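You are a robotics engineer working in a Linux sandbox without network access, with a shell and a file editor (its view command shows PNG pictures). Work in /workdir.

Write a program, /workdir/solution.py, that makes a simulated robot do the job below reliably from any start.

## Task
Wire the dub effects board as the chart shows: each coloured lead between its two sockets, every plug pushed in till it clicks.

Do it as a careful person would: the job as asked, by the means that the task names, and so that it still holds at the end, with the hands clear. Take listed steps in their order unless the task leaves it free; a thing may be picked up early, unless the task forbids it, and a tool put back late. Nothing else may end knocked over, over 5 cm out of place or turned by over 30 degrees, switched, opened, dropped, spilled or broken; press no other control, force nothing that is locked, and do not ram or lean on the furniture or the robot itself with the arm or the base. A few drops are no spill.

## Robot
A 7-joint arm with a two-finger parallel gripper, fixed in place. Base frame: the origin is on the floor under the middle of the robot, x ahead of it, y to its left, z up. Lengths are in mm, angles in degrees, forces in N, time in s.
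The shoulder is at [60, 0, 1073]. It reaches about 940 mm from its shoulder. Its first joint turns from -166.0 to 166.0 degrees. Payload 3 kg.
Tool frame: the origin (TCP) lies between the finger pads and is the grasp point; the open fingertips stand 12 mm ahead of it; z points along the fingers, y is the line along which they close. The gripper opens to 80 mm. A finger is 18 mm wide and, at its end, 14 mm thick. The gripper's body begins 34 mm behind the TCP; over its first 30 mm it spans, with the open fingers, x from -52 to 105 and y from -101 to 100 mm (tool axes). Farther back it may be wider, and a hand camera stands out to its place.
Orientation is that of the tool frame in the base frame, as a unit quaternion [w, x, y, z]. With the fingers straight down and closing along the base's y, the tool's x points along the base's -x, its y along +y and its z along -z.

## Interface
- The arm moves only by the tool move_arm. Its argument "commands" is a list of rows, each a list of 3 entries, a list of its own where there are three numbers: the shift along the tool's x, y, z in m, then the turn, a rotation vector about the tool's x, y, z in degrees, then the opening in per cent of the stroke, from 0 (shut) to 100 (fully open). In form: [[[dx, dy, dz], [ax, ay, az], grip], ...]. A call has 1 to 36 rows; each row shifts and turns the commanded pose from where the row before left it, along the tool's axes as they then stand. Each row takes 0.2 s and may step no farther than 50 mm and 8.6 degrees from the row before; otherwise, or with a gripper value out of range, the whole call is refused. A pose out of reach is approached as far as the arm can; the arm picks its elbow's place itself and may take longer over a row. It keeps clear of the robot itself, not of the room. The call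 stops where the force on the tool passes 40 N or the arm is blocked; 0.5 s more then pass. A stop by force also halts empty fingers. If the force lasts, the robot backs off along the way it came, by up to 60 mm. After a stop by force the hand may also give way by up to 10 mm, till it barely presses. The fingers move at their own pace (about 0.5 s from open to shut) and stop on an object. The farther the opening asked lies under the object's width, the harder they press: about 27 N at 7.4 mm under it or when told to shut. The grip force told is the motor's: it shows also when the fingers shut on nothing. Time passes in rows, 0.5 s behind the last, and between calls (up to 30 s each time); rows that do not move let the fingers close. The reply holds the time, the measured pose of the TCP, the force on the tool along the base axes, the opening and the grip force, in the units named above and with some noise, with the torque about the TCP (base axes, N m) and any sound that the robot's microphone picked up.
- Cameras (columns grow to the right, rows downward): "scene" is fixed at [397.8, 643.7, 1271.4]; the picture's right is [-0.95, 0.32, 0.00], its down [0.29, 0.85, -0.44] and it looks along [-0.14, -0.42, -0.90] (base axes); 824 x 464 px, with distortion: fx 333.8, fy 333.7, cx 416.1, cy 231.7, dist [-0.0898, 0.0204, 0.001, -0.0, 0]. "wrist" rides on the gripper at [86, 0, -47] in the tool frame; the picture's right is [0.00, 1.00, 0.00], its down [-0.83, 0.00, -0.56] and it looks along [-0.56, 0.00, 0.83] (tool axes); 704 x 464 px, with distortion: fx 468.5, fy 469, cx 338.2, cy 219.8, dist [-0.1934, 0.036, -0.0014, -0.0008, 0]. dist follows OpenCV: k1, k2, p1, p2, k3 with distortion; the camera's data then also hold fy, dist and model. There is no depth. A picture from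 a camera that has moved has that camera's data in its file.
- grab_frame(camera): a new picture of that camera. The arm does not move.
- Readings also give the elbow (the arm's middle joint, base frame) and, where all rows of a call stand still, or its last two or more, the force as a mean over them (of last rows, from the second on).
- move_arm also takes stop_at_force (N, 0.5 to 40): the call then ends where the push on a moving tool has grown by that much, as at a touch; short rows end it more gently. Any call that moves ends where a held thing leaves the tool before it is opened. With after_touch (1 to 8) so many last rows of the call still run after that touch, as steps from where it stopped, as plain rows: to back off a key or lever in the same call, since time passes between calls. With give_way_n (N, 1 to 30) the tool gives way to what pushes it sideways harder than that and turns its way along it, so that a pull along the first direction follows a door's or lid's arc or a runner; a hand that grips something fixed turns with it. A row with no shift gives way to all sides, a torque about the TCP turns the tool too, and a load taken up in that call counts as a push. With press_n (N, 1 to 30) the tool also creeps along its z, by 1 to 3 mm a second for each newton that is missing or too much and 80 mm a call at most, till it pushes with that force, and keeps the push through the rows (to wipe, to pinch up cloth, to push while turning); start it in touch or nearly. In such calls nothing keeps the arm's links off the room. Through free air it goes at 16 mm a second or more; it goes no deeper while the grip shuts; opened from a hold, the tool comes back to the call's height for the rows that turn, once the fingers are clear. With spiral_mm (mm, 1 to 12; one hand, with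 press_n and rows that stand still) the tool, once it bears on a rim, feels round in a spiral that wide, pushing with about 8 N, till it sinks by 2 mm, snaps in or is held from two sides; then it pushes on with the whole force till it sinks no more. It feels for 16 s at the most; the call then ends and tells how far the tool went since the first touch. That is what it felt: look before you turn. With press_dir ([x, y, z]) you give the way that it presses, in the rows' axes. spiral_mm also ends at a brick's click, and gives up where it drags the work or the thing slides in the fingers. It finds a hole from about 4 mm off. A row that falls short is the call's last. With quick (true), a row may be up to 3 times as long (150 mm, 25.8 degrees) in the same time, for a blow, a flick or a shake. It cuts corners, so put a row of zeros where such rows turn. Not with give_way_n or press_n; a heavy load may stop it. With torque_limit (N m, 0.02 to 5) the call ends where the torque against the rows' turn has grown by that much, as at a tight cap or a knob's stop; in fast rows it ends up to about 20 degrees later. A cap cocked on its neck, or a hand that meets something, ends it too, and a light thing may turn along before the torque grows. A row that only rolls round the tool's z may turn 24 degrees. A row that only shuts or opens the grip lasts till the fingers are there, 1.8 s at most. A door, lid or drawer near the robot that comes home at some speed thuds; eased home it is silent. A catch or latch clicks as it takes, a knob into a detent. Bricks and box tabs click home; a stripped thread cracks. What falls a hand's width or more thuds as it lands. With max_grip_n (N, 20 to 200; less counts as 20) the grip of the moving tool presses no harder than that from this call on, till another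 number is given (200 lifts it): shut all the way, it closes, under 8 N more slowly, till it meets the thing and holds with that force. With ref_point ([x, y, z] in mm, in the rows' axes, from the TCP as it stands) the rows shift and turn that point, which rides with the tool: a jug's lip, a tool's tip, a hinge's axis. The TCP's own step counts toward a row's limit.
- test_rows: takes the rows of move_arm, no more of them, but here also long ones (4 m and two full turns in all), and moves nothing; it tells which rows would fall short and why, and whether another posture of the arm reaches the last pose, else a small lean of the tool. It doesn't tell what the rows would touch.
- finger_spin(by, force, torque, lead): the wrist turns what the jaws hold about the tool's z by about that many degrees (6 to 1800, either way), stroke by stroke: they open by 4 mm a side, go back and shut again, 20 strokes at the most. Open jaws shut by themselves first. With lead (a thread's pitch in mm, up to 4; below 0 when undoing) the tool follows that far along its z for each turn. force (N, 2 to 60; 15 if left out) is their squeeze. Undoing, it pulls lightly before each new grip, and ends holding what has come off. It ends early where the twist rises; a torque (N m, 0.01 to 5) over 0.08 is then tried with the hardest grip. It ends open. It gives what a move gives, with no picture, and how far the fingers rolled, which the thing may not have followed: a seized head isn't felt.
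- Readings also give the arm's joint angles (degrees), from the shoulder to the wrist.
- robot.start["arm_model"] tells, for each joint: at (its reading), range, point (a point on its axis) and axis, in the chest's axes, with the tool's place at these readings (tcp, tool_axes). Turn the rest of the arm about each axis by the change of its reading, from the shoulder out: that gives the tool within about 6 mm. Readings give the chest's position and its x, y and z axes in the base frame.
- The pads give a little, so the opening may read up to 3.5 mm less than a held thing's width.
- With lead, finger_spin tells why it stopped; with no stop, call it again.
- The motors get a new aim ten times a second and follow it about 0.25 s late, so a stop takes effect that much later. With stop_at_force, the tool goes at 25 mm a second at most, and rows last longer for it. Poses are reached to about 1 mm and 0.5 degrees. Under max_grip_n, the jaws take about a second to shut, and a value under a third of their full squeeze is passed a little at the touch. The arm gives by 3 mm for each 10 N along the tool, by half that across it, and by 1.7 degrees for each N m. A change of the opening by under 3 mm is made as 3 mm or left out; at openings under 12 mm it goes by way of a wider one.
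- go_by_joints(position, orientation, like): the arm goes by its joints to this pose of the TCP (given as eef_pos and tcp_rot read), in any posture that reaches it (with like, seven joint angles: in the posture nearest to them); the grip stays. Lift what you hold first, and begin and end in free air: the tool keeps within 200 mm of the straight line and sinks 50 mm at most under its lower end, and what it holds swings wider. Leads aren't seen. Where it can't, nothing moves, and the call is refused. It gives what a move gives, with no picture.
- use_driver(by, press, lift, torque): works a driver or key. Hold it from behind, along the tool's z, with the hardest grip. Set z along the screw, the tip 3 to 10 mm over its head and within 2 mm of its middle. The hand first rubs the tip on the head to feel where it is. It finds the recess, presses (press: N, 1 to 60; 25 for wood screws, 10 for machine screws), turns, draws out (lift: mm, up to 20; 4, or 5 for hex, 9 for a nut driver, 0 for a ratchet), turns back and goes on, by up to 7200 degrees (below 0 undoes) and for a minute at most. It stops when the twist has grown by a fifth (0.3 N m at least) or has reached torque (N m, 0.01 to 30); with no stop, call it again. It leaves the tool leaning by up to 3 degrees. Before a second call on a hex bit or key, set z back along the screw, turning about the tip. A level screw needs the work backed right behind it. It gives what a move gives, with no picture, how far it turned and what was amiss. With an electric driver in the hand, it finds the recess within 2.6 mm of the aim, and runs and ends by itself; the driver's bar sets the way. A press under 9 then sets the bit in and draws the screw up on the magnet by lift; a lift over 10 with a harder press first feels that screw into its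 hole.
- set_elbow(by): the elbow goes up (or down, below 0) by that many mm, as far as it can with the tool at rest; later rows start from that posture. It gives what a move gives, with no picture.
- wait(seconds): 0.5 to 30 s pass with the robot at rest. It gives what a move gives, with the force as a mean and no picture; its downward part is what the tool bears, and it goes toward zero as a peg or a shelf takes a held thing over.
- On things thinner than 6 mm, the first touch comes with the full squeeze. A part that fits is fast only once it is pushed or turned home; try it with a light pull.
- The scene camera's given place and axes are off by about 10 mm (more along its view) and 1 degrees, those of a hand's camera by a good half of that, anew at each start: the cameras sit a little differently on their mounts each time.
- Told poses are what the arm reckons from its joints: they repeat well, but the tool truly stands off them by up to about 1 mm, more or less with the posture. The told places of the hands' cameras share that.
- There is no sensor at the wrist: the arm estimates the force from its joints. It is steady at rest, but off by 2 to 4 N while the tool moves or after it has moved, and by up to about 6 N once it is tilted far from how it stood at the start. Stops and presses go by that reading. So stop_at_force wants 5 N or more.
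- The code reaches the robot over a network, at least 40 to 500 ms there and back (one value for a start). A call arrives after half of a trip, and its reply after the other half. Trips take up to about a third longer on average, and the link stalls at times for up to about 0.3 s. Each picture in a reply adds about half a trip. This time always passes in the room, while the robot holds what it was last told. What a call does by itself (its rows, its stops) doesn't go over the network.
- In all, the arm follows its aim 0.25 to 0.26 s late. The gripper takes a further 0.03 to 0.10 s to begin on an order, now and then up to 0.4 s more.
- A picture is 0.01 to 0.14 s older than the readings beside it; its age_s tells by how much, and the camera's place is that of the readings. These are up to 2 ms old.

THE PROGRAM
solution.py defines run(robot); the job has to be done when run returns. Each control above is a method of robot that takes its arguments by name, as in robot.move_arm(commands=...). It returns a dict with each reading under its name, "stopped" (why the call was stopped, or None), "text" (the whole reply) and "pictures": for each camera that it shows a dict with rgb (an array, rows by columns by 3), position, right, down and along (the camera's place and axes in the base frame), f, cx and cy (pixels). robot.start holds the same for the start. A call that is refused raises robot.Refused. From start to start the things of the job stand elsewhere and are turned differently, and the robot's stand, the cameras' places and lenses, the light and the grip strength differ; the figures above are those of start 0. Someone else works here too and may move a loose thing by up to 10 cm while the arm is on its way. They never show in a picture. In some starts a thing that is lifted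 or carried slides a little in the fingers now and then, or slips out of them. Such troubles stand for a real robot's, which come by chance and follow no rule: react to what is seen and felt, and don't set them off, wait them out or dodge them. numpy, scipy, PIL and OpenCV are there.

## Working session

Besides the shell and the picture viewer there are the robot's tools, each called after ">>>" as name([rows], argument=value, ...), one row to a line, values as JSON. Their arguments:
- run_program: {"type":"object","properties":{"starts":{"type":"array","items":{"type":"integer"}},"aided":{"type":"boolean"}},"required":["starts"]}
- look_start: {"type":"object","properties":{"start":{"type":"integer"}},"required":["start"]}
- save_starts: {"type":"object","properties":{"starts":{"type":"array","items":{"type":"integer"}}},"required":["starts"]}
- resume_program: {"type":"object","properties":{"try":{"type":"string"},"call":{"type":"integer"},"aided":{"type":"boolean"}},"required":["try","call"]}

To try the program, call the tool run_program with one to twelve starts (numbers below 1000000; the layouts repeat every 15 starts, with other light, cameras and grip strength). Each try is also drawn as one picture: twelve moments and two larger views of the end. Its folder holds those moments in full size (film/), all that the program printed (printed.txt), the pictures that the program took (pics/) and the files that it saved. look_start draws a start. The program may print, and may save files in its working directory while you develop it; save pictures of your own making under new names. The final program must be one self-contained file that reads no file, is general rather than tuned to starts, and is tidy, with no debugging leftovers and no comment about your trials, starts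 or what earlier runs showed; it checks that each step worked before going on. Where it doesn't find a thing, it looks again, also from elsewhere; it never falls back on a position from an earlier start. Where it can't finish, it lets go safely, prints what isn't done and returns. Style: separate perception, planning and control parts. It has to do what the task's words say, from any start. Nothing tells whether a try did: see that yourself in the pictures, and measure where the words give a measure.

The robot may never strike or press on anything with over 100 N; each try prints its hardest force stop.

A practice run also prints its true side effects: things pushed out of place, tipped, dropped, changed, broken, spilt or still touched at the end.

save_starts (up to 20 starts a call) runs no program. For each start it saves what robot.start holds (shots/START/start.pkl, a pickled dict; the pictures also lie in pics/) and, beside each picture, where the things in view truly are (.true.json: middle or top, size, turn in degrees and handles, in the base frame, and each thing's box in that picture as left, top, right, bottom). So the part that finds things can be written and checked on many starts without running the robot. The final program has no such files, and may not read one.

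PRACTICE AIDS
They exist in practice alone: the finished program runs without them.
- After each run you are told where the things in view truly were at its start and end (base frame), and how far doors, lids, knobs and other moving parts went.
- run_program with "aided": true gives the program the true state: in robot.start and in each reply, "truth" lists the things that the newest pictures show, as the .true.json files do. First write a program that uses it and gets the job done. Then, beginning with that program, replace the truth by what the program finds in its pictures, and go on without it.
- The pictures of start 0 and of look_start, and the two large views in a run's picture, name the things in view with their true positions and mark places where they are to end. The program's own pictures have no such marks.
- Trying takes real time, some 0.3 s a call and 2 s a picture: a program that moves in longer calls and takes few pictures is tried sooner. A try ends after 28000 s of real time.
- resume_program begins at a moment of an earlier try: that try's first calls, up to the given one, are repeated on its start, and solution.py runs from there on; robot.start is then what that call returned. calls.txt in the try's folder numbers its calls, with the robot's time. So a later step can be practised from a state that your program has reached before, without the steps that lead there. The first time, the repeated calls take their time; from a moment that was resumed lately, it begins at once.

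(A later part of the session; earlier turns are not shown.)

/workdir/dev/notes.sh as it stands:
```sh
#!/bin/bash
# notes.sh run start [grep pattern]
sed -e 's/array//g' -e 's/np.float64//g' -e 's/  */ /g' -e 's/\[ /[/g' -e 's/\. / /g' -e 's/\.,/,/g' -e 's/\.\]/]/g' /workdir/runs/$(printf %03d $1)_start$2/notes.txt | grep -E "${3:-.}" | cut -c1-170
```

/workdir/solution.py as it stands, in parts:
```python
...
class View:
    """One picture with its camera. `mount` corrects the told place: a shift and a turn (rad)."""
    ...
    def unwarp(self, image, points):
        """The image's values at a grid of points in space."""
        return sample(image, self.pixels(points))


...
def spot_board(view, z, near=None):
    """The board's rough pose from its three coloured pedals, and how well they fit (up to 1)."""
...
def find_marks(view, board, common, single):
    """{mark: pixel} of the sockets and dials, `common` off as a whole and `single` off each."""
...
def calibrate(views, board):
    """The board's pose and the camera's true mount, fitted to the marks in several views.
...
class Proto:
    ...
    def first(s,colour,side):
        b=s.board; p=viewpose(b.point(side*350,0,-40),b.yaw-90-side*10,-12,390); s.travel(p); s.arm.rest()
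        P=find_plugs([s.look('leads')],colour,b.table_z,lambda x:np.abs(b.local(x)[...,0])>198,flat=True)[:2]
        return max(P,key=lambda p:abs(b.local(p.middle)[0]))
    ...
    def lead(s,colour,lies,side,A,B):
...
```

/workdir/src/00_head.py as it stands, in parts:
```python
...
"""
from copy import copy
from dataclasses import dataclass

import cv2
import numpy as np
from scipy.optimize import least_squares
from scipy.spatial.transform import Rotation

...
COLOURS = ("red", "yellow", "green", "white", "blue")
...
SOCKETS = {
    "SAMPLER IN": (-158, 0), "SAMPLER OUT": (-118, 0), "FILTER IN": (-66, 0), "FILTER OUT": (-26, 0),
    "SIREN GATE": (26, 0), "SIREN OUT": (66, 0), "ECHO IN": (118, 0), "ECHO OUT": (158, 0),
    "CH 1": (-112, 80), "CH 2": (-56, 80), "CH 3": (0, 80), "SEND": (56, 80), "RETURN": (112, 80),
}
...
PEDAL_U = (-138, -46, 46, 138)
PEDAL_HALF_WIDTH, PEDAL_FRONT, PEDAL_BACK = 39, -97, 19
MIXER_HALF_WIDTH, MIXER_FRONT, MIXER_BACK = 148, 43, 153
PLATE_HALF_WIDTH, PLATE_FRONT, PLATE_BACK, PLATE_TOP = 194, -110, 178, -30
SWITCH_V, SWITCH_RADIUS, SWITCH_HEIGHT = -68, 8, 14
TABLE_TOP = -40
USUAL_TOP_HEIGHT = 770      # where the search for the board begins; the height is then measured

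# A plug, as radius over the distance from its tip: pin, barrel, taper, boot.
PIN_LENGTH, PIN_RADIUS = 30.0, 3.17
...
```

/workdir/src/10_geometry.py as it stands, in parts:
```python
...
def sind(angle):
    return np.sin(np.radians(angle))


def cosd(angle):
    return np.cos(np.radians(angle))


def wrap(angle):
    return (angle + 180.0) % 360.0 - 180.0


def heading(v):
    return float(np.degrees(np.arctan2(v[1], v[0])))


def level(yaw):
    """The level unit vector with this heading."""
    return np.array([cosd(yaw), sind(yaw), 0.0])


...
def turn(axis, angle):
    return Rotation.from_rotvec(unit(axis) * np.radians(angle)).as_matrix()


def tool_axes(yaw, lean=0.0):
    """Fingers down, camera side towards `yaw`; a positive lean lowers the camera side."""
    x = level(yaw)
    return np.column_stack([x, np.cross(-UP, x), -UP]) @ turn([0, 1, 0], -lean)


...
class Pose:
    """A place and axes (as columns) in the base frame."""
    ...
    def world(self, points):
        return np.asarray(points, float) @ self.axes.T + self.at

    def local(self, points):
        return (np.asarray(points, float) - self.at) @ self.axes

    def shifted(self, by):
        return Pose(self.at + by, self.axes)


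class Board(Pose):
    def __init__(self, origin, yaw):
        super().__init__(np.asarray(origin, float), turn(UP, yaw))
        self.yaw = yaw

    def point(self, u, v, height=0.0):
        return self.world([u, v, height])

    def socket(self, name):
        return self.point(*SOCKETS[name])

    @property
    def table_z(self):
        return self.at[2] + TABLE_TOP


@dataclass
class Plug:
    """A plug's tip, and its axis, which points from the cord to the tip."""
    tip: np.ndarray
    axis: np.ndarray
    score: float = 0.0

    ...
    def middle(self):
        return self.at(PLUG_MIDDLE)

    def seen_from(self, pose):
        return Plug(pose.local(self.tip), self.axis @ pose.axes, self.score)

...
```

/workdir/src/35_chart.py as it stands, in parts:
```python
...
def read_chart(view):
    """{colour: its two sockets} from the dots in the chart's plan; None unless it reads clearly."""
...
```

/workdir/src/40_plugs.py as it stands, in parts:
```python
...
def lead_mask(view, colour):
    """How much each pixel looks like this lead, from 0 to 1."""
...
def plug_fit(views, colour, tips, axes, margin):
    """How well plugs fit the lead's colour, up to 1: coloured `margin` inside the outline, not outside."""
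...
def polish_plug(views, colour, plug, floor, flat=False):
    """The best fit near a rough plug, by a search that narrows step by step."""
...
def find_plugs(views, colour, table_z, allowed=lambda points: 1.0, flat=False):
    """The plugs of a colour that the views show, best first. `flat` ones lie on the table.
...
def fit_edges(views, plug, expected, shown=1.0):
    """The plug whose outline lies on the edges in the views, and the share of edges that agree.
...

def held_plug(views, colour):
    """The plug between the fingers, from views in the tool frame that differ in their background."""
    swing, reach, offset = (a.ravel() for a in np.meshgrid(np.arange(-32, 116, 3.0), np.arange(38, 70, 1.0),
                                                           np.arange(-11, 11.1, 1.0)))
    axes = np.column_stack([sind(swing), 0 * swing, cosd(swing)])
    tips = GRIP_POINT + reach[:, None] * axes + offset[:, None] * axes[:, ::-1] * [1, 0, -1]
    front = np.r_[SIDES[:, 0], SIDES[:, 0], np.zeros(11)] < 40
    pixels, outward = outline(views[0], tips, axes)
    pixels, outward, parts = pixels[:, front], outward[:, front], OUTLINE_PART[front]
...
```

```bash
cd /workdir && python3 - <<'EOF'
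p='src/00_head.py'; t=open(p).read()
a=t.index('# A plug, as radius'); 
t=t[:a]+'''CHART_HALF_WIDTH, CHART_FOOT, CHART_SLOPE = 330, 185, 1.4       # the chart's stand, behind the mixer

# A plug, as radius over the distance from its tip: pin, barrel, boot.
PIN_LENGTH, PIN_RADIUS = 30.0, 3.17
BARREL_RADIUS, BOOT_RADIUS = 7.5, 4.5
PLUG_MIDDLE = 46.0
CORD_RADIUS = 2.4

# The robot: the hand camera's nominal place and line of sight, and the hand, in the tool frame.
CAMERA_AT = np.array([86.0, 0.0, -47.0])
CAMERA_LOOKS = np.array([-0.562, 0.0, 0.827])
GRIP_POINT = np.array([0.0, 0.0, 5.7])      # where a plug's axis crosses the pads
FINGER_HALF_WIDTH, FINGER_THICKNESS, FINGER_END = 9.0, 14.0, 12.0
HAND_FACES = ((-31, 31, 101, -34), (-52, -28, 20, -38), (74, 105, 14, -38))     # x from, x to, half y, z
SHOULDER_AT = np.array([60.0, 0.0, 1073.0])
WRIST_MIDDLE, WRIST_PLAY = -45.0, 152.0

UP = np.array([0.0, 0.0, 1.0])

'''
t=t.replace('''measured

CHART_HALF''','''measured
CHART_HALF''')
open(p,'w').write(t)

p='src/10_geometry.py'; t=open(p).read()
t=t.replace('''        return Pose(self.at + by, self.axes)

''','''        return Pose(self.at + by, self.axes)

    def raised_to(self, z):
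        return self.shifted(UP * max(0.0, z - self.at[2]))

    @property
    def yaw(self):
        return heading(np.cross(self.axes[:, 1], -UP))

    @property
    def lean(self):
        return float(np.degrees(np.arcsin(-self.axes[2, 0])))

''').replace('''class Board(Pose):
    def __init__(self, origin, yaw):
        super().__init__(np.asarray(origin, float), turn(UP, yaw))
        self.yaw = yaw
''','''class Board(Pose):
    def __init__(self, origin, yaw):
        super().__init__(np.asarray(origin, float), turn(UP, yaw))

    @property
    def yaw(self):
        return heading(self.axes[:, 0])

    def inward(self, side):
        """The heading from the board's left (-1) or right (1) side to its middle."""
        return self.yaw + 90.0 * (1 + side)
''').replace('''    def seen_from(self, pose):''','''    @property
    def swing(self):
        """In the tool frame: how far the plug points to the camera's side from straight ahead."""
        return heading(self.axis[[2, 0]])

    @property
    def reach(self):
        """In the tool frame: how far the tip stands out from the grip."""
        return float((self.tip - GRIP_POINT) @ self.axis)

    def seen_from(self, pose):''')
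open(p,'w').write(t)
EOF
cat > src/50_sockets.py <<'EOF'

def standing_plug(board, socket, height=0.0):
    """A plug upright in a socket, `height` above home."""
    return Plug(board.socket(socket) + UP * (height - PIN_LENGTH), -UP)


def height_in_socket(views, board, socket, colour):
    """How far above home a plug of this colour stands in the socket; None if none is seen there."""
    home = standing_plug(board, socket)
    heights = np.arange(-2.0, PIN_LENGTH - 4, 0.5)
    tips, axes = home.tip + heights[:, None] * UP, np.tile(-UP, (len(heights), 1))
    fits = [plug_fit([view], colour, tips, axes, 1.2) for view in views]
    best = int(np.argmax([fit.max() for fit in fits]))
    return float(heights[np.argmax(fits[best])]) if fits[best].max() > 0.5 else None


def looks_empty(views, board, socket):
    """Whether any view shows the socket's open hole."""
    return any(list(SOCKETS).index(socket) in find_marks(view, board, 0.8, 1.6) for view in views)

EOF
cat > src/60_plan.py <<'EOF'

# ----------------------------------------------------------------------------------- planning

# The board's solid parts: u from, u to, v from, v to, top.
BLOCKS = ([(-PLATE_HALF_WIDTH, PLATE_HALF_WIDTH, PLATE_FRONT, PLATE_BACK, PLATE_TOP),
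           (-MIXER_HALF_WIDTH, MIXER_HALF_WIDTH, MIXER_FRONT, MIXER_BACK, 0)]
          + [(u - PEDAL_HALF_WIDTH, u + PEDAL_HALF_WIDTH, PEDAL_FRONT, PEDAL_BACK, 0) for u in PEDAL_U]
          + [(u - SWITCH_RADIUS, u + SWITCH_RADIUS, SWITCH_V - SWITCH_RADIUS, SWITCH_V + SWITCH_RADIUS, SWITCH_HEIGHT)
             for u in PEDAL_U])
# A plug as a row of balls: distance from the tip, radius.
PLUG_BALLS = np.array([(s, PIN_RADIUS) for s in (3, 9, 15, 21, 27)] + [(s, BARREL_RADIUS) for s in (35, 42, 50, 58)]
                      + [(s, BOOT_RADIUS) for s in (67, 73, 79, 84)])
CORD_STUB = np.array([(s, BOOT_RADIUS) for s in (92, 100)])


def above_ground(board, points, margin=0.0):
    """How high points are over the table, the board and the chart, each grown sideways by `margin`."""
    u, v, height = np.moveaxis(board.local(points), -1, 0)
    ground = TABLE_TOP + np.maximum(v - CHART_FOOT, 0) * CHART_SLOPE * (np.abs(u) < CHART_HALF_WIDTH)
    for left, right, front, back, top in BLOCKS:
        within = (u > left - margin) & (u < right + margin) & (v > front - margin) & (v < back + margin)
        ground = np.where(within, np.maximum(ground, top), ground)
    return height - ground


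def from_plugs(plugs, points, balls=PLUG_BALLS):
    """The least distance between the points and the plugs."""
    return min((np.min(cdist(points, plug.at(balls[:, 0])) - balls[:, 1]) for plug in plugs), default=np.inf)


def clutter(views, points):
    """The share of the points that show a lead."""
    return float(np.mean([np.max([view.unwarp(lead_mask(view, colour), points) for colour in COLOURS], axis=0)
                          for view in views]))


def face(xs, ys, z):
    return np.array([(x, y, z) for x in xs for y in ys], float)


def finger_ends(opening, inner=None):
    """Points of the fingers' end faces in the tool frame, reaching in to `inner` if it is given."""
    ys = np.linspace(opening / 2 if inner is None else inner, opening / 2 + FINGER_THICKNESS, 5)
    return face(np.linspace(-FINGER_HALF_WIDTH, FINGER_HALF_WIDTH, 5), np.r_[ys, -ys], FINGER_END)


def hand_points(opening):
    """Points all over the side of the hand that faces the work, in the tool frame."""
    flanks = [face((-FINGER_HALF_WIDTH, 0, FINGER_HALF_WIDTH), np.array([-1, 1]) * (opening / 2 + 16 - z / 4), z)
              for z in (4, -4, -12, -20, -28)]
    body = [face(np.linspace(x0, x1, int((x1 - x0) / 7) + 2), np.linspace(-half, half, int(half / 3.5) + 2), z)
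            for x0, x1, half, z in HAND_FACES]
    return np.concatenate([finger_ends(opening)] + flanks + body)


def wrist_angle(pose):
    """About where the last joint stands at this pose."""
    return WRIST_MIDDLE + wrap(heading(pose.at - SHOULDER_AT) + 180.0 - pose.yaw - WRIST_MIDDLE)


def wrist_strain(pose):
    """By how many degrees the last joint would be too near its stop."""
    return max(0.0, abs(wrist_angle(pose) - WRIST_MIDDLE) - WRIST_PLAY)


def turning_path(start, goal, wrist):
    """Poses along a straight line that turn the way the last joint, now at `wrist`, has room to."""
    now = wrist + wrap(wrist_angle(start) - wrist)
    spin = now - wrist_angle(goal) + wrap(heading(goal.at - SHOULDER_AT) - heading(start.at - SHOULDER_AT))
    return [Pose(start.at + part * (goal.at - start.at),
                 tool_axes(start.yaw + part * spin, start.lean + part * (goal.lean - start.lean)))
            for part in np.linspace(0, 1, int(abs(spin) // 60) + 2)[1:]]


def view_pose(target, yaw, lean, distance):
    """The tool's pose at which its camera looks at the target from this distance."""
    axes = tool_axes(yaw, lean)
    return Pose(target - axes @ (CAMERA_AT + distance * CAMERA_LOOKS), axes)


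@dataclass
class Grasp:
    pose: Pose
    opening: float
    cost: float


def plan_grasp(board, plug, others, views=(), failed=()):
    """The best grasp across the barrel with the camera on the pin's side; None if there's no room."""
    dip = float(np.degrees(np.arcsin(-plug.axis[2])))
    skews = (0, -8, 8, -16, 16, -24, 24) if dip < 65 else range(-180, 180, 20)
    others = [other for other in others if np.linalg.norm(other.middle - plug.middle) < 170]
    best = None
    for skew, station, spare in product(skews, (52, 55, 49), (14, 7)):
        slant = min(abs(skew), 24) * (dip < 65)
        opening = 2 * BARREL_RADIUS / cosd(slant) + 2 * FINGER_HALF_WIDTH * sind(slant) / cosd(slant) + spare
        pose = Pose(plug.at(station) + 4 * UP, tool_axes(heading(plug.axis) + skew, max(min(dip + 3, 0), -35)))
        hand = hand_points(opening)
        too_low = 1.2 - above_ground(board, pose.world(hand), 2.0).min()
        if too_low > 4.5:
            continue
        pose = pose.shifted(UP * max(too_low, 0.0))
        room = from_plugs(others, pose.world(hand))
        cost = (abs(skew) / (10 if dip < 65 else 90) + abs(station - 52) / 6 + 0.5 * (spare < 10) + wrist_strain(pose) / 3
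                + max(too_low - 2.5, 0) + max(3 - room, 0) * 1.5
                + 3 * sum(np.linalg.norm(pose.at - before.at) < 5 and abs(wrap(pose.yaw - before.yaw)) < 12 for before in failed))
        if views:
            cost += 12 * clutter(views, pose.world(finger_ends(opening, BARREL_RADIUS + 4) - [0, 0, CORD_RADIUS]))
        if room > -2 and (best is None or cost < best.cost):
            best = Grasp(pose, opening, cost)
    return best


# A held plug is swung upright along this course. Each step gives its swing in the tool and the
# tool's lean; together they set how steeply the plug points at the wall.
PIVOT_SWINGS = (-4, 8, 25, 40, 60, 75, 100)
PIVOT_LEANS = (-20, -10, 0, 10, 20, 25, 25)
WALL_U, WALL_V, WALL_DEPTH = PEDAL_U[-1] + PEDAL_HALF_WIDTH, -35.0, 7.0


def pivot_path(board, held, side):
    """Poses that keep the held plug's tip on the outer pedal's wall while the hand goes over it."""
    inward, grip = level(board.inward(side)), held.at(held.reach)
    ball = board.point(side * WALL_U, WALL_V, -WALL_DEPTH) - inward * (PIN_RADIUS - 1)
    poses = []
    for swing in np.linspace(held.swing, PIVOT_SWINGS[0], int(held.swing // 8) + 3):
        lean = np.interp(swing, PIVOT_SWINGS, PIVOT_LEANS)
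        axes = tool_axes(board.inward(side), lean)
        axis = axes @ [sind(swing), 0, cosd(swing)]
        poses.append(Pose(ball - axis * (held.reach - PIN_RADIUS) - axes @ grip, axes))
    return poses


def over_socket(board, socket, held, yaw, height):
    """The tool's pose at which the held plug stands upright with its tip `height` over the socket."""
    axes = tool_axes(yaw, held.swing)
    return Pose(board.socket(socket) + UP * height - axes @ held.tip, axes)


def plan_push(board, socket, held, standing, side, failed=()):
    """The yaw at which the hand has most room to push the held plug home; None if there is none."""
    hand, options = hand_points(RELEASE_OPENING), []
    for twist in range(-165, 181, 15):
        yaw = board.inward(side) + twist
        pose = over_socket(board, socket, held, yaw, -PIN_LENGTH)
        points = pose.world(hand)
        room = min(from_plugs(standing, points), above_ground(board, points, 2.0).min() - 2)
        cost = (abs(twist) / 60 + max(4 - room, 0) + 0.08 * max(6 - from_plugs(standing, points, CORD_STUB), 0)
                + wrist_strain(pose) / 3 + sum(abs(wrap(yaw - before)) < 25 for before in failed))
        if room > -2:
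            options.append((cost, yaw))
    return min(options)[1] if options else None


def plan_anchor(sockets, lies):
    """Which socket to take first, and the side to which the rest of the lead is then laid out."""
    return min(product(sockets, (-1, 1)), key=lambda choice: 40 * (choice[1] != lies)
               + 4 * max(0, 50 - choice[1] * SOCKETS[choice[0]][0]) - 0.1 * choice[1] * SOCKETS[choice[0]][0])


def plan_resting_place(board, side, anchor, others, views):
    """A pose over a free part of the table at which to put a plug down, within its cord's reach."""
    options = []
    for u, v, outward in product((235, 260, 290, 320), range(-50, 111, 20), (0, 45)):
        pose = Pose(board.point(side * u, v, TABLE_TOP), tool_axes(board.yaw - 90 + side * outward))
        patch = pose.world(face(np.arange(-30, 56, 8), np.arange(-32, 33, 8), -CORD_RADIUS))
        stretch = 0 if anchor is None else max(np.linalg.norm(pose.at - board.socket(anchor)) - 210, 0)
        options.append((u / 200 + abs(v) / 300 + stretch / 10 + max(20 - from_plugs(others, patch), 0) / 5
                        + (30 * clutter(views, patch) if views else 0) + wrist_strain(pose), len(options), pose))
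    return min(options)[2]

EOF
python3 - <<'EOF'
p='/workdir/src/00_head.py'; t=open(p).read()
t=t.replace("from dataclasses import dataclass\n","from dataclasses import dataclass\nfrom itertools import product\n").replace("from scipy.spatial.transform","from scipy.spatial.distance import cdist\nfrom scipy.spatial.transform")
t=t.replace("SHOULDER_AT =","RELEASE_OPENING = 24.0\nSHOULDER_AT =")
open(p,'w').write(t)
EOF
cat > src/70_arm.py <<'EOF'

# --------------------------------------------------------------------------- control: the arm

class Setback(Exception):
    """A step didn't work. The job goes on from what the pictures then show."""


class Arm:
    """Moves the tool through poses, keeping track of the pose that it was last told to hold."""

    MOST_ROWS = 36

    def __init__(self, robot):
        self.robot = robot
        self.reading = robot.start
        self.aim = self.pose
        self.opening = self.gap
        self.mount = np.zeros(6)
        self.heard = ""

    @property
    def pose(self):
        w, x, y, z = self.reading["tcp_rot"]
        return Pose(np.array(self.reading["eef_pos"], float), Rotation.from_quat([x, y, z, w]).as_matrix())

    @property
    def push(self):
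        """How hard the tool bears down."""
        return float(self.reading["contact_force"][2])

    @property
    def gap(self):
        return float(self.reading["finger_gap"])

    @property
    def joints(self):
        return self.reading["joint angles"]

    def steps(self, poses, step, swing):
        """The way from the aim through the poses, in steps of `step` mm and `swing` degrees at most."""
        way = [self.aim]
        for goal in poses:
            start = way[-1]
            spin = Rotation.from_matrix(start.axes.T @ goal.axes).as_rotvec()
            count = np.ceil(max(np.linalg.norm(goal.at - start.at) / step, np.degrees(np.linalg.norm(spin)) / swing, 1))
            way += [Pose(start.at + part * (goal.at - start.at), start.axes @ Rotation.from_rotvec(part * spin).as_matrix())
                    for part in np.arange(1, count + 1) / count]
        return way[1:]

    def send(self, way, **options):
        """One call along the way; False if something stopped the tool or it fell short."""
        rows = [[(start.local(end.at) / 1000).tolist(),
                 Rotation.from_matrix(start.axes.T @ end.axes).as_rotvec(degrees=True).tolist(),
                 min(self.opening / 0.8, 100.0)] for start, end in zip([self.aim] + way, way)]
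        self.reading = self.robot.move_arm(commands=rows, **options)
        self.heard += str(self.reading.get("heard") or "")
        there = not self.reading["stopped"] and np.linalg.norm(self.pose.at - way[-1].at) < 12
        self.aim = way[-1] if there and "press_n" not in options else self.pose
        return there

    def move(self, *poses, step=40.0, swing=8.0, **options):
        way = self.steps(poses, step, swing)
        return all(self.send(way[first:first + self.MOST_ROWS], **options) for first in range(0, len(way), self.MOST_ROWS))

    def rise(self, by, **options):
        return self.move(self.aim.shifted(UP * by), **options)

    def glide(self, *poses, step):
        """Go through the poses with a gentle start and stop, so that a hanging lead doesn't swing."""
        fine, way, done = self.steps(poses, 1.0, 7.0 / step), [], 0.0
        while done < len(fine):
            done += min(step, step * (len(way) + 1) / 6, np.sqrt(step / 3 * (len(fine) - done)) + 0.3)
            way.append(fine[int(np.clip(done - 1, 0, len(fine) - 1))])
        return self.move(*way, step=45.0, swing=8.5)

    def path_to(self, goal, z):
        """Poses that lead up to the height z, across, and down to the goal."""
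        start = self.aim.raised_to(z)
        return [start, *turning_path(start, goal.raised_to(z), self.joints[6]), goal]

    def travel(self, goal, z, **options):
        return self.move(*self.path_to(goal, z), goal, **options)

    def rest(self, rows=1, **options):
        return self.send([self.aim] * rows, **options)

    def open_to(self, gap):
        self.opening = gap
        self.rest()

    def raise_elbow(self):
        """Bring an elbow that has swung far to the side back up; the tool stays where it is."""
        if abs(self.joints[2]) > 35:
            with suppress(self.robot.Refused):
                self.reading = self.robot.set_elbow(by=150)
                self.aim = self.pose

    def look(self, camera="wrist"):
        picture = self.robot.grab_frame(camera=camera)["pictures"][camera]
        return View(picture, self.mount if camera == "wrist" else np.zeros(6))

EOF
sed -i 's/^from copy import copy/from contextlib import suppress\nfrom copy import copy/' src/00_head.py
cat > src/80_hand.py <<'EOF'

# ------------------------------------------------------------------- control: handling a plug

# Heights of the TCP over the board's top.
LOW_CARRY, OVER_LOOPS, FREE_TRAVEL, LEAD_HANGS, LEAD_CLEARS_BOARD = 80, 150, 210, 360, 430


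class Hand:
    """The steps of handling a plug. Each checks its outcome and raises Setback if it isn't right."""

    def __init__(self, arm, board):
        self.arm, self.board = arm, board

    def z(self, height):
        return self.board.at[2] + height

    def go(self, goal):
        """Travel with an empty hand."""
        if not self.arm.travel(goal, self.z(FREE_TRAVEL)):
            raise Setback("the arm didn't get there")

    def view(self, target, turned, lean, distance):
        """A picture of the target, from the robot's side of it but for `turned` degrees."""
        self.go(view_pose(target, self.board.yaw - 90 + turned, lean, distance))
        return self.arm.look()

    def check_carried(self, arrived=True):
        if not 12.0 < self.arm.gap < 15.3:
            raise Setback("the fingers don't hold just a plug's barrel")
        if not arrived:
            raise Setback("the plug's way was blocked")

    def carry(self, goal, height):
        self.check_carried(self.arm.travel(goal, self.z(height), step=25))

    def measure_grip(self, colour, rise):
        """The held plug in the tool frame, from pictures at two or, in doubt, three heights."""
        views = [self.arm.look().seen_from(self.arm.pose)]
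        for _ in range(2):
            self.check_carried(self.arm.rise(rise, step=15))
            views.append(self.arm.look().seen_from(self.arm.pose))
            held = held_plug(views, colour)
            if held.score > 1.0:
                break
        if held.score < 0.6:
            raise Setback("the held plug isn't seen clearly")
        return held

    def hover(self, grasp, height):
        """A close picture from above the grasp."""
        self.arm.opening = grasp.opening
        above = grasp.pose.shifted(UP * height)
        if np.linalg.norm((above.at - self.arm.aim.at)[:2]) > 25:
            self.go(above)
        elif not self.arm.travel(above, self.arm.aim.at[2]):
            raise Setback("the arm didn't get there")
        return self.arm.look()

    def pick(self, grasp):
        """Lower the fingers round the plug, shut them and lift it off."""
        arm = self.arm
        arm.move(grasp.pose, step=6, stop_at_force=12)
        if arm.pose.at[2] > grasp.pose.at[2] + 5:
            raise Setback("something is in the fingers' way")
        arm.open_to(0.0)
        self.check_carried()
        self.check_carried(arm.rise(40, step=15))

    def swing_upright(self, held, side, height):
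        """Turn the plug between the pads by easing its tip against the outer pedal's wall."""
        arm, path = self.arm, pivot_path(self.board, held, side)
        outward = -level(self.board.inward(side))
        self.carry(path[0].shifted(12 * outward + 30 * UP), height)
        self.check_carried(arm.move(path[0].shifted(12 * outward), step=15))
        self.check_carried(arm.move(*path, step=3, swing=3))
        self.check_carried(arm.move(arm.aim.shifted(10 * outward), arm.aim.shifted(10 * outward + 15 * UP), step=8))

    def lay_out(self, socket, side, aside):
        """Let the lead hang, then bring the plug over its socket so that the other one lands on the table."""
        arm, board = self.arm, self.board
        u, v = SOCKETS[socket]
        axes = tool_axes(board.inward(side))
        landing = Pose(board.point(side * max(side * u + 190, 250), v + aside, LEAD_HANGS - 20), axes)
        here = np.sign(board.local(arm.aim.at)[0])
        if here == side:
            path = arm.path_to(landing.shifted(20 * UP), self.z(OVER_LOOPS + 50))
            path = [path[0], *turning_path(path[0], path[-1], arm.joints[6])]
        else:
            start = Pose(board.point(here * 220, WALL_V, LEAD_CLEARS_BOARD), tool_axes(arm.aim.yaw))
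            across = Pose(board.point(side * 220, WALL_V, LEAD_CLEARS_BOARD), axes)
            path = [start, *turning_path(start, across, arm.joints[6]), landing]
        self.check_carried(arm.glide(*path, step=22))
        self.check_carried(arm.rest(3))
        self.check_carried(arm.glide(landing.shifted(-40 * UP), Pose(board.point(u, v, OVER_LOOPS - 15), axes), step=15))

    def plug_in(self, socket, held, yaw):
        """Feed the pin into the socket and push it home."""
        arm = self.arm

        def at(height):
            return over_socket(self.board, socket, held, yaw, height)

        self.check_carried(arm.travel(at(45), arm.aim.at[2], step=20))
        self.check_carried(arm.move(at(5), step=8, stop_at_force=10))
        arm.heard = ""
        if not arm.move(at(-8), step=3, stop_at_force=10):
            self.check_carried()
            arm.rest(5, press_n=20, spiral_mm=5)
            if arm.pose.at[2] > at(-6).at[2]:
                raise Setback("the pin didn't find the socket")
        self.push_home(at(-PIN_LENGTH).at[2])

    def push_home(self, home_z):
        """Push straight down till the plug clicks; the arm gives, so the aim goes beyond `home_z`."""
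        arm = self.arm
        for z in home_z - np.arange(2.0, 16.0, 2.5):
            if "snap" in arm.heard or arm.push > 30 or above_ground(self.board, arm.pose.at) < FINGER_END + 5:
                break
            if z < arm.aim.at[2]:
                arm.rise(z - arm.aim.at[2], step=4, stop_at_force=30)
        arm.rise(0.3 * max(arm.push - 3, 0))
        if "snap" not in arm.heard:
            raise Setback("the plug didn't click")

    def take_standing(self, socket, height, yaw):
        """Grip a plug that stands in a socket; returns it in the tool frame."""
        arm, held = self.arm, Plug(GRIP_POINT + [0, 0, 52.0], UP.copy())
        arm.opening = RELEASE_OPENING
        self.go(over_socket(self.board, socket, held, yaw, height + 50))
        if not arm.move(over_socket(self.board, socket, held, yaw, height - PIN_LENGTH), step=5, stop_at_force=12):
            raise Setback("something is in the fingers' way")
        arm.open_to(0.0)
        self.check_carried()
        return held

    def withdraw(self):
        """Rise clear of the leads; where one hangs on the hand, turn the hand out from under it."""
        arm = self.arm
        for twist in (0, 30, -60, 0):
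            if twist:
                arm.move(Pose(arm.aim.at - 10 * UP, turn(UP, twist) @ arm.aim.axes), step=5, stop_at_force=10)
            if arm.move(arm.aim.raised_to(self.z(FREE_TRAVEL)), step=25, stop_at_force=7):
                break
        arm.raise_elbow()

    def release(self):
        """Let go of a standing plug; returns a close picture of it."""
        self.arm.open_to(RELEASE_OPENING)
        self.arm.rise(70, step=10, stop_at_force=10)
        view = self.arm.look()
        self.withdraw()
        return view

    def put_down(self, place, height):
        """Carry whatever the fingers hold to a place on the table, and leave it there."""
        arm = self.arm
        arm.move(arm.aim.raised_to(self.z(height)), step=20, stop_at_force=15)
        arm.travel(place.shifted(85 * UP), self.z(height), step=20)
        arm.move(place.shifted(18 * UP), step=8, stop_at_force=6)
        arm.open_to(45.0)
        arm.rise(60, step=15)

EOF
cat > src/90_job.py <<'EOF'

# ------------------------------------------------------------------------------------ the job

# Views, as (u, v, turned, lean, distance), that fix the board and the hand camera's mount.
SURVEY_VIEWS = ((0, 40, 0, -28, 230), (-60, 40, 55, 0, 260), (0, 40, 0, 14, 260), (60, 40, -55, 0, 260))
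# Places (u, v) round which lost leads are looked for.
SEARCH_PLACES = ((-330, 0), (330, 0), (0, 20), (-520, 0), (520, 0), (-400, 160), (400, 160), (0, -150))
TRIES_PER_LEAD, ROUNDS = 10, 3


class Job:
    """Keeps track of which plugs are home, and chooses the next step from that and from what it sees."""

    def __init__(self, robot):
        self.arm = Arm(robot)
        self.board = self.hand = None
        self.wiring = {}
        self.home = set()           # sockets whose plug has clicked
        self.loose = {}             # socket: how far above home its plug stands
        self.last_seen = {}         # colour: where a free plug of it was
        self.views, self.others = [], []    # the last look round, and the other plugs that it showed
        self.failed_grasps, self.failed_pushes = [], {socket: [] for socket in SOCKETS}

    # ---- finding things

    def find_board(self):
        """Fix the board's pose and the hand camera's mount, starting from the scene camera's picture."""
        arm = self.arm
        arm.opening = 80.0
        for attempt in range(4):
            board, fit = spot_board(arm.look("scene"), USUAL_TOP_HEIGHT)
            if fit < 0.3:
                arm.move(Pose(turn(UP, 25) @ arm.aim.at, turn(UP, 25) @ arm.aim.axes).raised_to(1050))
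                continue
            views = [Hand(arm, board).view(board.point(0, 20), 15 * attempt, -15, 350)]
            board, _ = spot_board(views[0], USUAL_TOP_HEIGHT, board)
            for u, v, turned, lean, distance in SURVEY_VIEWS:
                pose = view_pose(board.point(u, v), board.yaw - 90 + turned, lean, distance + 20 * attempt)
                arm.move(pose, pose)
                views.append(arm.look())
            board, mount, good_views = calibrate(views, board)
            if good_views >= 3:
                self.board, self.hand, arm.mount = board, Hand(arm, board), mount
                return
        raise Setback("the board wasn't found")

    def find_wiring(self):
        """Read the chart until two pictures agree."""
        readings = []
        for u, distance in product((0, 50, -50, 130, -130), (400, 440)):
            wiring = read_chart(self.hand.view(self.board.point(u, 330, 80), 0, 32, distance))
            if wiring and wiring in readings:
                self.wiring = wiring
                return
            readings.append(wiring)
        raise Setback("the chart couldn't be read")

    def standing(self, but=None):
        return [standing_plug(self.board, socket, self.loose.get(socket, 0.0))
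                for socket in self.home | set(self.loose) if socket != but]

    def free_plugs(self, views, colour, flat=False):
        """The plugs of a colour that the views show outside the sockets."""
        taken = np.array([plug.middle for plug in self.standing()]).reshape(-1, 3)

        def possible(points):
            apart = np.linalg.norm(points[..., None, :2] - taken[:, :2], axis=-1).min(axis=-1, initial=np.inf)
            return (above_ground(self.board, points, 4.0 * flat) > BARREL_RADIUS - 3) & (apart > 11)

        count = 2 - sum(socket in self.home or socket in self.loose for socket in self.wiring[colour])
        plugs = find_plugs(views, colour, self.board.table_z, possible, flat) if count else []
        return [plug for plug in plugs if possible(plug.middle)][:count + (colour == "white")]

    def find_leads(self):
        """Note where each lead lies; returns the colours, those next to the board first."""
        for side in (-1, 1):
            view = self.hand.view(self.board.point(side * 350, 0, TABLE_TOP), -10 * side, -12, 390)
            for colour in COLOURS:
                for plug in self.free_plugs([view], colour, flat=True)[:1]:
                    if plug.score > self.last_seen.get(colour, Plug(None, None)).score:
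                        self.last_seen[colour] = plug
        self.last_seen = {colour: plug.middle for colour, plug in self.last_seen.items()}
        return sorted(COLOURS, key=lambda c: abs(self.board.local(self.last_seen[c])[0]) if c in self.last_seen else np.inf)

    def look_round(self, colour, place, turned):
        """Two pictures of a place; returns the colour's plugs there and notes all the others."""
        place = np.array([place[0], place[1], self.board.table_z])
        self.arm.opening = 80.0
        self.views = [self.hand.view(place, turned + half, -8, 340) for half in (-35, 35)]
        found = {each: self.free_plugs(self.views, each) for each in COLOURS}
        self.others = self.standing() + [plug for each in COLOURS if each != colour for plug in found[each]]
        return [fit_edges(self.views, plug, lambda guess: [])[0] for plug in found[colour]]

    def choose_plug(self, colour, anchor):
        """A free plug of the colour that can be grasped, with its grasp; None if there is none."""
        places = [self.last_seen[colour]] if colour in self.last_seen else []
        if anchor:
            places += [self.board.point(np.sign(SOCKETS[anchor][0]) * 200, SOCKETS[anchor][1]), self.board.socket(anchor)]
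        else:
            places += [self.board.point(u, v) for u, v in SEARCH_PLACES]
        for place in places:
            plugs = self.look_round(colour, place, 20 * (len(self.failed_grasps) % 3) - 20 * bool(self.failed_grasps))
            options = []
            for plug in plugs:
                others = self.others + [other for other in plugs if other is not plug]
                grasp = plan_grasp(self.board, plug, others, self.views, self.failed_grasps)
                if grasp:
                    options.append((grasp.cost + 8 * (1 - plug.score), len(options), plug, grasp, others))
            if options:
                _, _, plug, grasp, self.others = min(options)
                return plug, grasp
            if plugs and anchor:
                break
        return None

    # ---- handling one plug

    def pick_up(self, colour, plug, grasp):
        """Check from close by that the plug is still there, then take it."""
        self.last_seen[colour] = plug.middle
        try:
            for height in (110, 35):
                view = self.hand.hover(grasp, height)
                plug = plug_again(view, colour, plug)
                if plug is None:
                    raise Setback("the plug isn't where it was seen")
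                if height > 100:
                    close_view = view
                grasp = plan_grasp(self.board, plug, self.others, [close_view], self.failed_grasps) or grasp
            self.hand.hover(grasp, 25)
            self.hand.pick(grasp)
        except Setback:
            self.failed_grasps.append(grasp.pose)
            raise
        return self.hand.measure_grip(colour, 25)

    def stand_upright(self, colour, held, side, height):
        """Swing the plug until it points along the fingers."""
        for _ in range(3):
            if not sits_well(held):
                raise Setback("the plug sits badly in the fingers")
            if held.swing < 13:
                return held
            self.hand.swing_upright(held, side, height)
            held, height = self.hand.measure_grip(colour, 25), 0
        raise Setback("the plug doesn't stay upright")

    def insert(self, colour, socket, held, side):
        """Bring the upright plug over the socket, look at it once more, push it home and let go."""
        hand = self.hand
        for attempt in range(3):
            yaw = plan_push(self.board, socket, held, self.standing(), side, self.failed_pushes[socket])
            if yaw is None:
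                raise Setback("the hand has no room at the socket")
            hand.carry(over_socket(self.board, socket, held, yaw, 75), OVER_LOOPS - 15)
            held = self.stand_upright(colour, hand.measure_grip(colour, 25), side, OVER_LOOPS)
            yaw = plan_push(self.board, socket, held, self.standing(), side, self.failed_pushes[socket]) or yaw
            try:
                hand.carry(over_socket(self.board, socket, held, yaw, 80), OVER_LOOPS - 15)
                hand.plug_in(socket, held, yaw)
            except Setback:
                self.failed_pushes[socket].append(yaw)
                hand.check_carried(self.arm.rise(60, step=8))
                continue
            return self.let_go_in(colour, socket)
        raise Setback("the plug didn't go in")

    def let_go_in(self, colour, socket):
        self.home.add(socket)
        self.loose.pop(socket, None)
        self.judge([self.hand.release()], colour, socket)

    def judge(self, views, colour, socket):
        """Bring the record of a socket in line with the pictures, where they are clear."""
        height = height_in_socket(views, self.board, socket, colour)
        if height is not None and (height > 3.0 or socket not in self.home):
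            self.home.discard(socket)
            self.loose[socket] = height
        elif height is None and looks_empty(views, self.board, socket):
            self.home.discard(socket)
            self.loose.pop(socket, None)

    def grip_in(self, socket, side):
        """Grip the plug that stands in a socket; returns it in the tool frame, and the yaw."""
        yaw = plan_push(self.board, socket, UPRIGHT, self.standing(but=socket), side, self.failed_pushes[socket])
        if yaw is None:
            raise Setback("the hand has no room at the socket")
        self.failed_pushes[socket].append(yaw)
        self.hand.take_standing(socket, self.loose.get(socket, 0.0), yaw)
        return yaw

    def press_in(self, colour, socket):
        """Push home a plug that stands in its socket without having clicked."""
        yaw = self.grip_in(socket, np.sign(SOCKETS[socket][0] - 1))
        self.arm.heard = ""
        try:
            self.hand.push_home(over_socket(self.board, socket, UPRIGHT, yaw, -PIN_LENGTH).at[2])
        except Setback:
            self.pull_out(socket)
            raise
        self.let_go_in(colour, socket)

    def pull_out(self, socket):
        self.arm.rise(60, step=5)
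        self.hand.check_carried()
        self.home.discard(socket)
        self.loose.pop(socket, None)

    def anchor_lead(self, colour, held, lies, attempt):
        """Lay the lead out and put its first plug in."""
        socket, side = plan_anchor(self.wiring[colour], lies)
        aside = (0, 50, -40)[attempt % 3]
        self.hand.lay_out(socket, side, aside)
        self.last_seen[colour] = self.board.point(SOCKETS[socket][0] + side * 190, SOCKETS[socket][1] + aside)
        self.insert(colour, socket, held, side)

    def next_step(self, colour, attempt):
        """Put one more plug of the lead in."""
        sockets = self.wiring[colour]
        for socket in sockets:
            if socket in self.loose:
                return self.press_in(colour, socket)
        anchor = next((socket for socket in sockets if socket in self.home), None)
        choice = self.choose_plug(colour, anchor)
        if choice is None and anchor is None:
            raise Setback("no plug of the lead can be grasped")
        if choice is None:      # the free plug is out of reach: start the lead afresh from its other end
            side = np.sign(SOCKETS[anchor][0] - 1)
            self.grip_in(anchor, side)
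            self.pull_out(anchor)
            return self.anchor_lead(colour, UPRIGHT, side, attempt)
        u = self.board.local(choice[0].middle)[0]
        on_board = abs(u) < WALL_U
        side = np.sign(SOCKETS[anchor][0] - 1 if anchor and on_board else u)
        held = self.pick_up(colour, *choice)
        if on_board and not anchor:
            raise Setback("the lead lies on the board")
        held = self.stand_upright(colour, held, side, OVER_LOOPS if on_board else LOW_CARRY)
        if anchor:
            self.insert(colour, next(socket for socket in sockets if socket != anchor), held, side)
        else:
            self.anchor_lead(colour, held, side, attempt)

    def recover(self, colour):
        """After a setback: put down what the fingers hold, rise, and see what the sockets hold."""
        arm, board = self.arm, self.board
        anchor = next((socket for socket in self.wiring[colour] if socket in self.home), None)
        u = board.local(arm.pose.at)[0]
        if arm.opening == 0 and arm.gap > 2:
            on_board = abs(u) < WALL_U
            place = plan_resting_place(board, np.sign(SOCKETS[anchor][0] - 1 if anchor and on_board else u), anchor,
                                       self.others, self.views)
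            self.hand.put_down(place, LOW_CARRY if not on_board else OVER_LOOPS if anchor else LEAD_HANGS)
            self.last_seen[colour] = place.at
        elif arm.opening == 0:
            self.last_seen[colour] = arm.pose.at
            arm.open_to(RELEASE_OPENING)
        self.hand.withdraw()
        if abs(u) < WALL_U or "pop" in arm.heard:
            self.inspect()

    def inspect(self):
        """Look at all the sockets from three sides."""
        self.arm.opening, self.arm.heard = 80.0, ""
        views = [self.hand.view(self.board.point(u, 40), turned, 10, 350) for u, turned in ((-60, 50), (0, 0), (60, -50))]
        for colour, sockets in self.wiring.items():
            for socket in sockets:
                self.judge(views, colour, socket)

    # ---- the whole

    def unfinished(self):
        return [colour for colour in COLOURS if not self.wiring or not self.home.issuperset(self.wiring[colour])]

    def wire(self, colour):
        self.failed_grasps = []
        for attempt in range(TRIES_PER_LEAD):
            if colour not in self.unfinished():
                return
            try:
                self.next_step(colour, attempt)
            except Setback as setback:
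                print(f"{colour} lead: {setback}; going on from there")
                with suppress(Setback):
                    self.recover(colour)

    def do(self):
        self.find_board()
        self.find_wiring()
        order = self.find_leads()
        for _ in range(ROUNDS):
            for colour in order:
                self.wire(colour)
            self.inspect()
            if not self.unfinished():
                return

    def stand_clear(self):
        arm = self.arm
        if arm.opening == 0:
            arm.open_to(RELEASE_OPENING)
        arm.move(arm.aim.raised_to(USUAL_TOP_HEIGHT + FREE_TRAVEL + 50), step=20)


def run(robot):
    job = Job(robot)
    try:
        job.do()
    except (Setback, robot.Refused) as trouble:
        print(f"Stopped: {trouble}")
    job.stand_clear()
    left = job.unfinished()
    print(f"Not done: the {', '.join(left)} lead" if left else "All five leads are wired.")
EOF
python3 - <<'EOF'
p='/workdir/src/40_plugs.py'; t=open(p).read()
t=t.replace('''def held_plug(''','''def plug_again(view, colour, plug):
    """A plug's place from a closer view, its height and dip being known; None if it isn't there."""
    def as_before(guess):
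        return [(guess.middle[2] - plug.middle[2]) / 0.7, (guess.axis[2] - plug.axis[2]) / 0.02]

    found, agreeing = fit_edges([view], polish_plug([view], colour, plug, -np.inf, flat=True), as_before)
    return found if agreeing > 0.3 and found.score > 0.25 else None


def held_plug(''')
open(p,'w').write(t)
p='/workdir/src/60_plan.py'; t=open(p).read()
t=t.replace('''# A held plug is swung''','''UPRIGHT = Plug(GRIP_POINT + 52 * UP, UP)       # a well held plug in the tool frame


def sits_well(held):
    """Whether the held plug lies deep enough between the pads to be swung and pushed."""
    grip = held.at(held.reach)
    return 46.5 < held.reach < 61 and -20 < held.swing < 98 and abs(grip[0]) < 9.5 and grip[2] < 8.7


# A held plug is swung''')
open(p,'w').write(t)
p='/workdir/src/80_hand.py'; t=open(p).read()
t=t.replace('''        """Grip a plug that stands in a socket; returns it in the tool frame."""
        arm, held = self.arm, Plug(GRIP_POINT + [0, 0, 52.0], UP.copy())
''','''        """Grip a plug that stands in a socket."""
        arm = self.arm
''').replace("socket, held, yaw, height + 50","socket, UPRIGHT, yaw, height + 50").replace("socket, held, yaw, height - PIN_LENGTH","socket, UPRIGHT, yaw, height - PIN_LENGTH").replace('''        self.check_carried()
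        return held

    def withdraw''','''        self.check_carried()

    def withdraw''')
open(p,'w').write(t)
EOF
cat > dev/trace.py <<'EOF'


# ======== development tracing
import pickle, traceback, time as _time
np.set_printoptions(precision=1, suppress=True, linewidth=200)
class Rec:
    def __init__(s,robot): s.r=robot; s.start=robot.start; s.Refused=robot.Refused; s.log=[]; s.state={k:v for k,v in robot.start.items() if k!='pictures'}; s.n=0; s.truth=robot.start.get('truth')
    def __getattr__(s,name):
        def call(**kw):
            r=getattr(s.r,name)(**kw); s.n+=1
            if 'eef_pos' in r: s.state={k:v for k,v in r.items() if k not in('pictures','truth','text')}
            if name=='grab_frame':
                s.truth=r.get('truth'); p=dict(r['pictures'][kw['camera']]); p['rgb']=cv2.imencode('.png',p['rgb'])[1]
                s.log.append(dict(tag='/'.join(_stack),colour=_G.get('colour'),call=s.n,cam=kw['camera'],pic=p,truth=r.get('truth'),state=s.state))
            elif r.get('stopped') or r.get('heard'): _note('   !',name,(r.get('stopped') or '')[:70],r.get('heard') or '',_where())
            return r
        return call
_stack=[]; _G={}
def _note(*a): print(f"[{_G['r'].n}]",*a,file=_G['f'],flush=True)
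def _i(x): return '('+','.join(str(int(round(float(k)))) for k in x)+')'
def _where():
    j=_G['job']; st=_G['r'].state; b=j.board
    return f"t{st['time']:.0f} at{_i(b.local(st['eef_pos']) if b else st['eef_pos'])} F{_i(st['contact_force'])} gap{st['finger_gap']} q{_i(st['joint angles'])}"
def _pl(p):
    b=_G['job'].board
    return 'None' if p is None else f"{_i(b.local(p.at(39)))}h{wrap(heading(p.axis)-b.yaw):.0f}d{np.degrees(np.arcsin(-p.axis[2])):.0f}s{p.score:.2f}"
def _tr(c):
    b=_G['job'].board
    return 'T:'+' '.join(f"{_i(b.local(t['centre']))}t{t['tilt']:.0f}" for t in _G['r'].truth or [] if t['name']==f'{c} plug')
def _th():
    P=_G['job'].arm.pose; ts=[t for t in _G['r'].truth or [] if t['name']==f"{_G['colour']} plug"]
    if not ts: return ''
    t=min(ts,key=lambda t:np.linalg.norm(np.array(t['centre'])-P.at)); x=level(P.yaw); a=x*sind(t['tilt'])-UP*cosd(t['tilt'])
    return 'T:'+_h(Plug(np.array(t['centre'])+39*a,a).seen_from(P))
def _h(h): g=h.at(h.reach); return f"sw{h.swing:.0f} reach{h.reach:.1f} grip({g[0]:.1f},{g[2]:.1f}) tip{h.tip}"
def _wrap(owner,name,show=None):
    f=owner[name] if isinstance(owner,dict) else getattr(owner,name)
    def g(*a,**k):
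        _stack.append(name)
        if name=='wire': _G['colour']=a[1]
        try: r=f(*a,**k)
        except Setback as e:
            if not getattr(e,'told',0): e.told=1; _note('SETBACK','/'.join(_stack[1:]),e,_where())
            raise
        finally: _stack.pop()
        if show:
            try: s=show(r,*a,**k)
            except Exception as e: s='trace error '+repr(e)
            if s is not None: _note(name,s)
        return r
    if isinstance(owner,dict): owner[name]=g
    else: setattr(owner,name,g)
_w=lambda r,*a,**k:_where()
_wrap(Job,'find_board',lambda r,j:f"{[float(x) for x in j.board.at]} {j.board.yaw} {[float(x) for x in j.arm.mount]}")
_wrap(Job,'find_wiring'); _wrap(Job,'find_leads',lambda r,j:' '.join(c+_i(j.board.local(j.last_seen[c])) if c in j.last_seen else c+'?' for c in r))
_wrap(Job,'wire',lambda r,j,c:f'{c} ======== '+_where())
_wrap(Job,'look_round',lambda r,j,c,p,t:f"{c} {_i(j.board.local(p))} {[_pl(x) for x in r]} {_tr(c)}")
_wrap(Job,'inspect',lambda r,j:f"{len(j.home)} {j.loose}")
_wrap(Job,'recover',_w); _wrap(Job,'insert'); _wrap(Job,'pick_up'); _wrap(Job,'stand_upright'); _wrap(Job,'grip_in',_w); _wrap(Job,'pull_out',_w)
_wrap(globals(),'plug_again',lambda r,v,c,p:f"{_pl(r)} {_tr(c)}")
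_wrap(globals(),'held_plug',lambda r,v,c:f"{_h(r)} sc{r.score:.2f} n{len(v)} {_th()}")
_wrap(globals(),'height_in_socket',lambda r,v,b,s,c:f"{s} {r}" if r is None or abs(r)>1.2 or len(v)==1 else None)
_wrap(Hand,'pick',lambda r,h,g:f"open{g.opening:.0f} cost{g.cost:.1f} yaw{wrap(g.pose.yaw-h.board.yaw):.0f} "+_where())
_wrap(Hand,'plug_in',lambda r,h,s,held,yaw:f"{s} yaw{wrap(yaw-h.board.yaw):.0f} "+_where())
for _n in('swing_upright','lay_out','put_down'): _wrap(Hand,_n,_w)
for _n in('measure_grip','hover','release','withdraw','push_home'): _wrap(Hand,_n)
_run=run; _init=Job.__init__
def _init2(s,robot): _G['job']=s; _init(s,robot)
Job.__init__=_init2
def run(robot):
    _G['r']=Rec(robot); _G['f']=open('notes.txt','w')
    try: _run(_G['r'])
    except Exception: _note(traceback.format_exc()); print(traceback.format_exc()[-400:])
    finally: _note('END',_where(),f'cpu{_time.process_time():.0f}'); pickle.dump(_G['r'].log,open('log.pkl','wb'))
EOF
cat > dev/build.sh <<'EOF'
#!/bin/bash
cd /workdir; if [ "$1" = final ]; then cat src/*.py > solution.py; else cat src/*.py dev/trace.py > solution.py; fi; python3 -c "import solution" && wc -l solution.py
EOF
chmod +x dev/build.sh; dev/build.sh; sed -i 's/sed -e .*\/workdir/cat \/workdir/; s/cut -c1-170/cut -c1-200/' dev/notes.sh; cat dev/notes.sh
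```

```text
1536 solution.py
#!/bin/bash
# notes.sh run start [grep pattern]
cat /workdir/runs/$(printf %03d $1)_start$2/notes.txt | grep -E "${3:-.}" | cut -c1-200
```

```bash
cd /workdir && wc -l src/*.py dev/trace.py
```

```text
   59 src/00_head.py
  130 src/10_geometry.py
   89 src/20_view.py
  115 src/30_board.py
   45 src/35_chart.py
  249 src/40_plugs.py
   20 src/50_sockets.py
  180 src/60_plan.py
  101 src/70_arm.py
  161 src/80_hand.py
  313 src/90_job.py
   74 dev/trace.py
 1536 total
```

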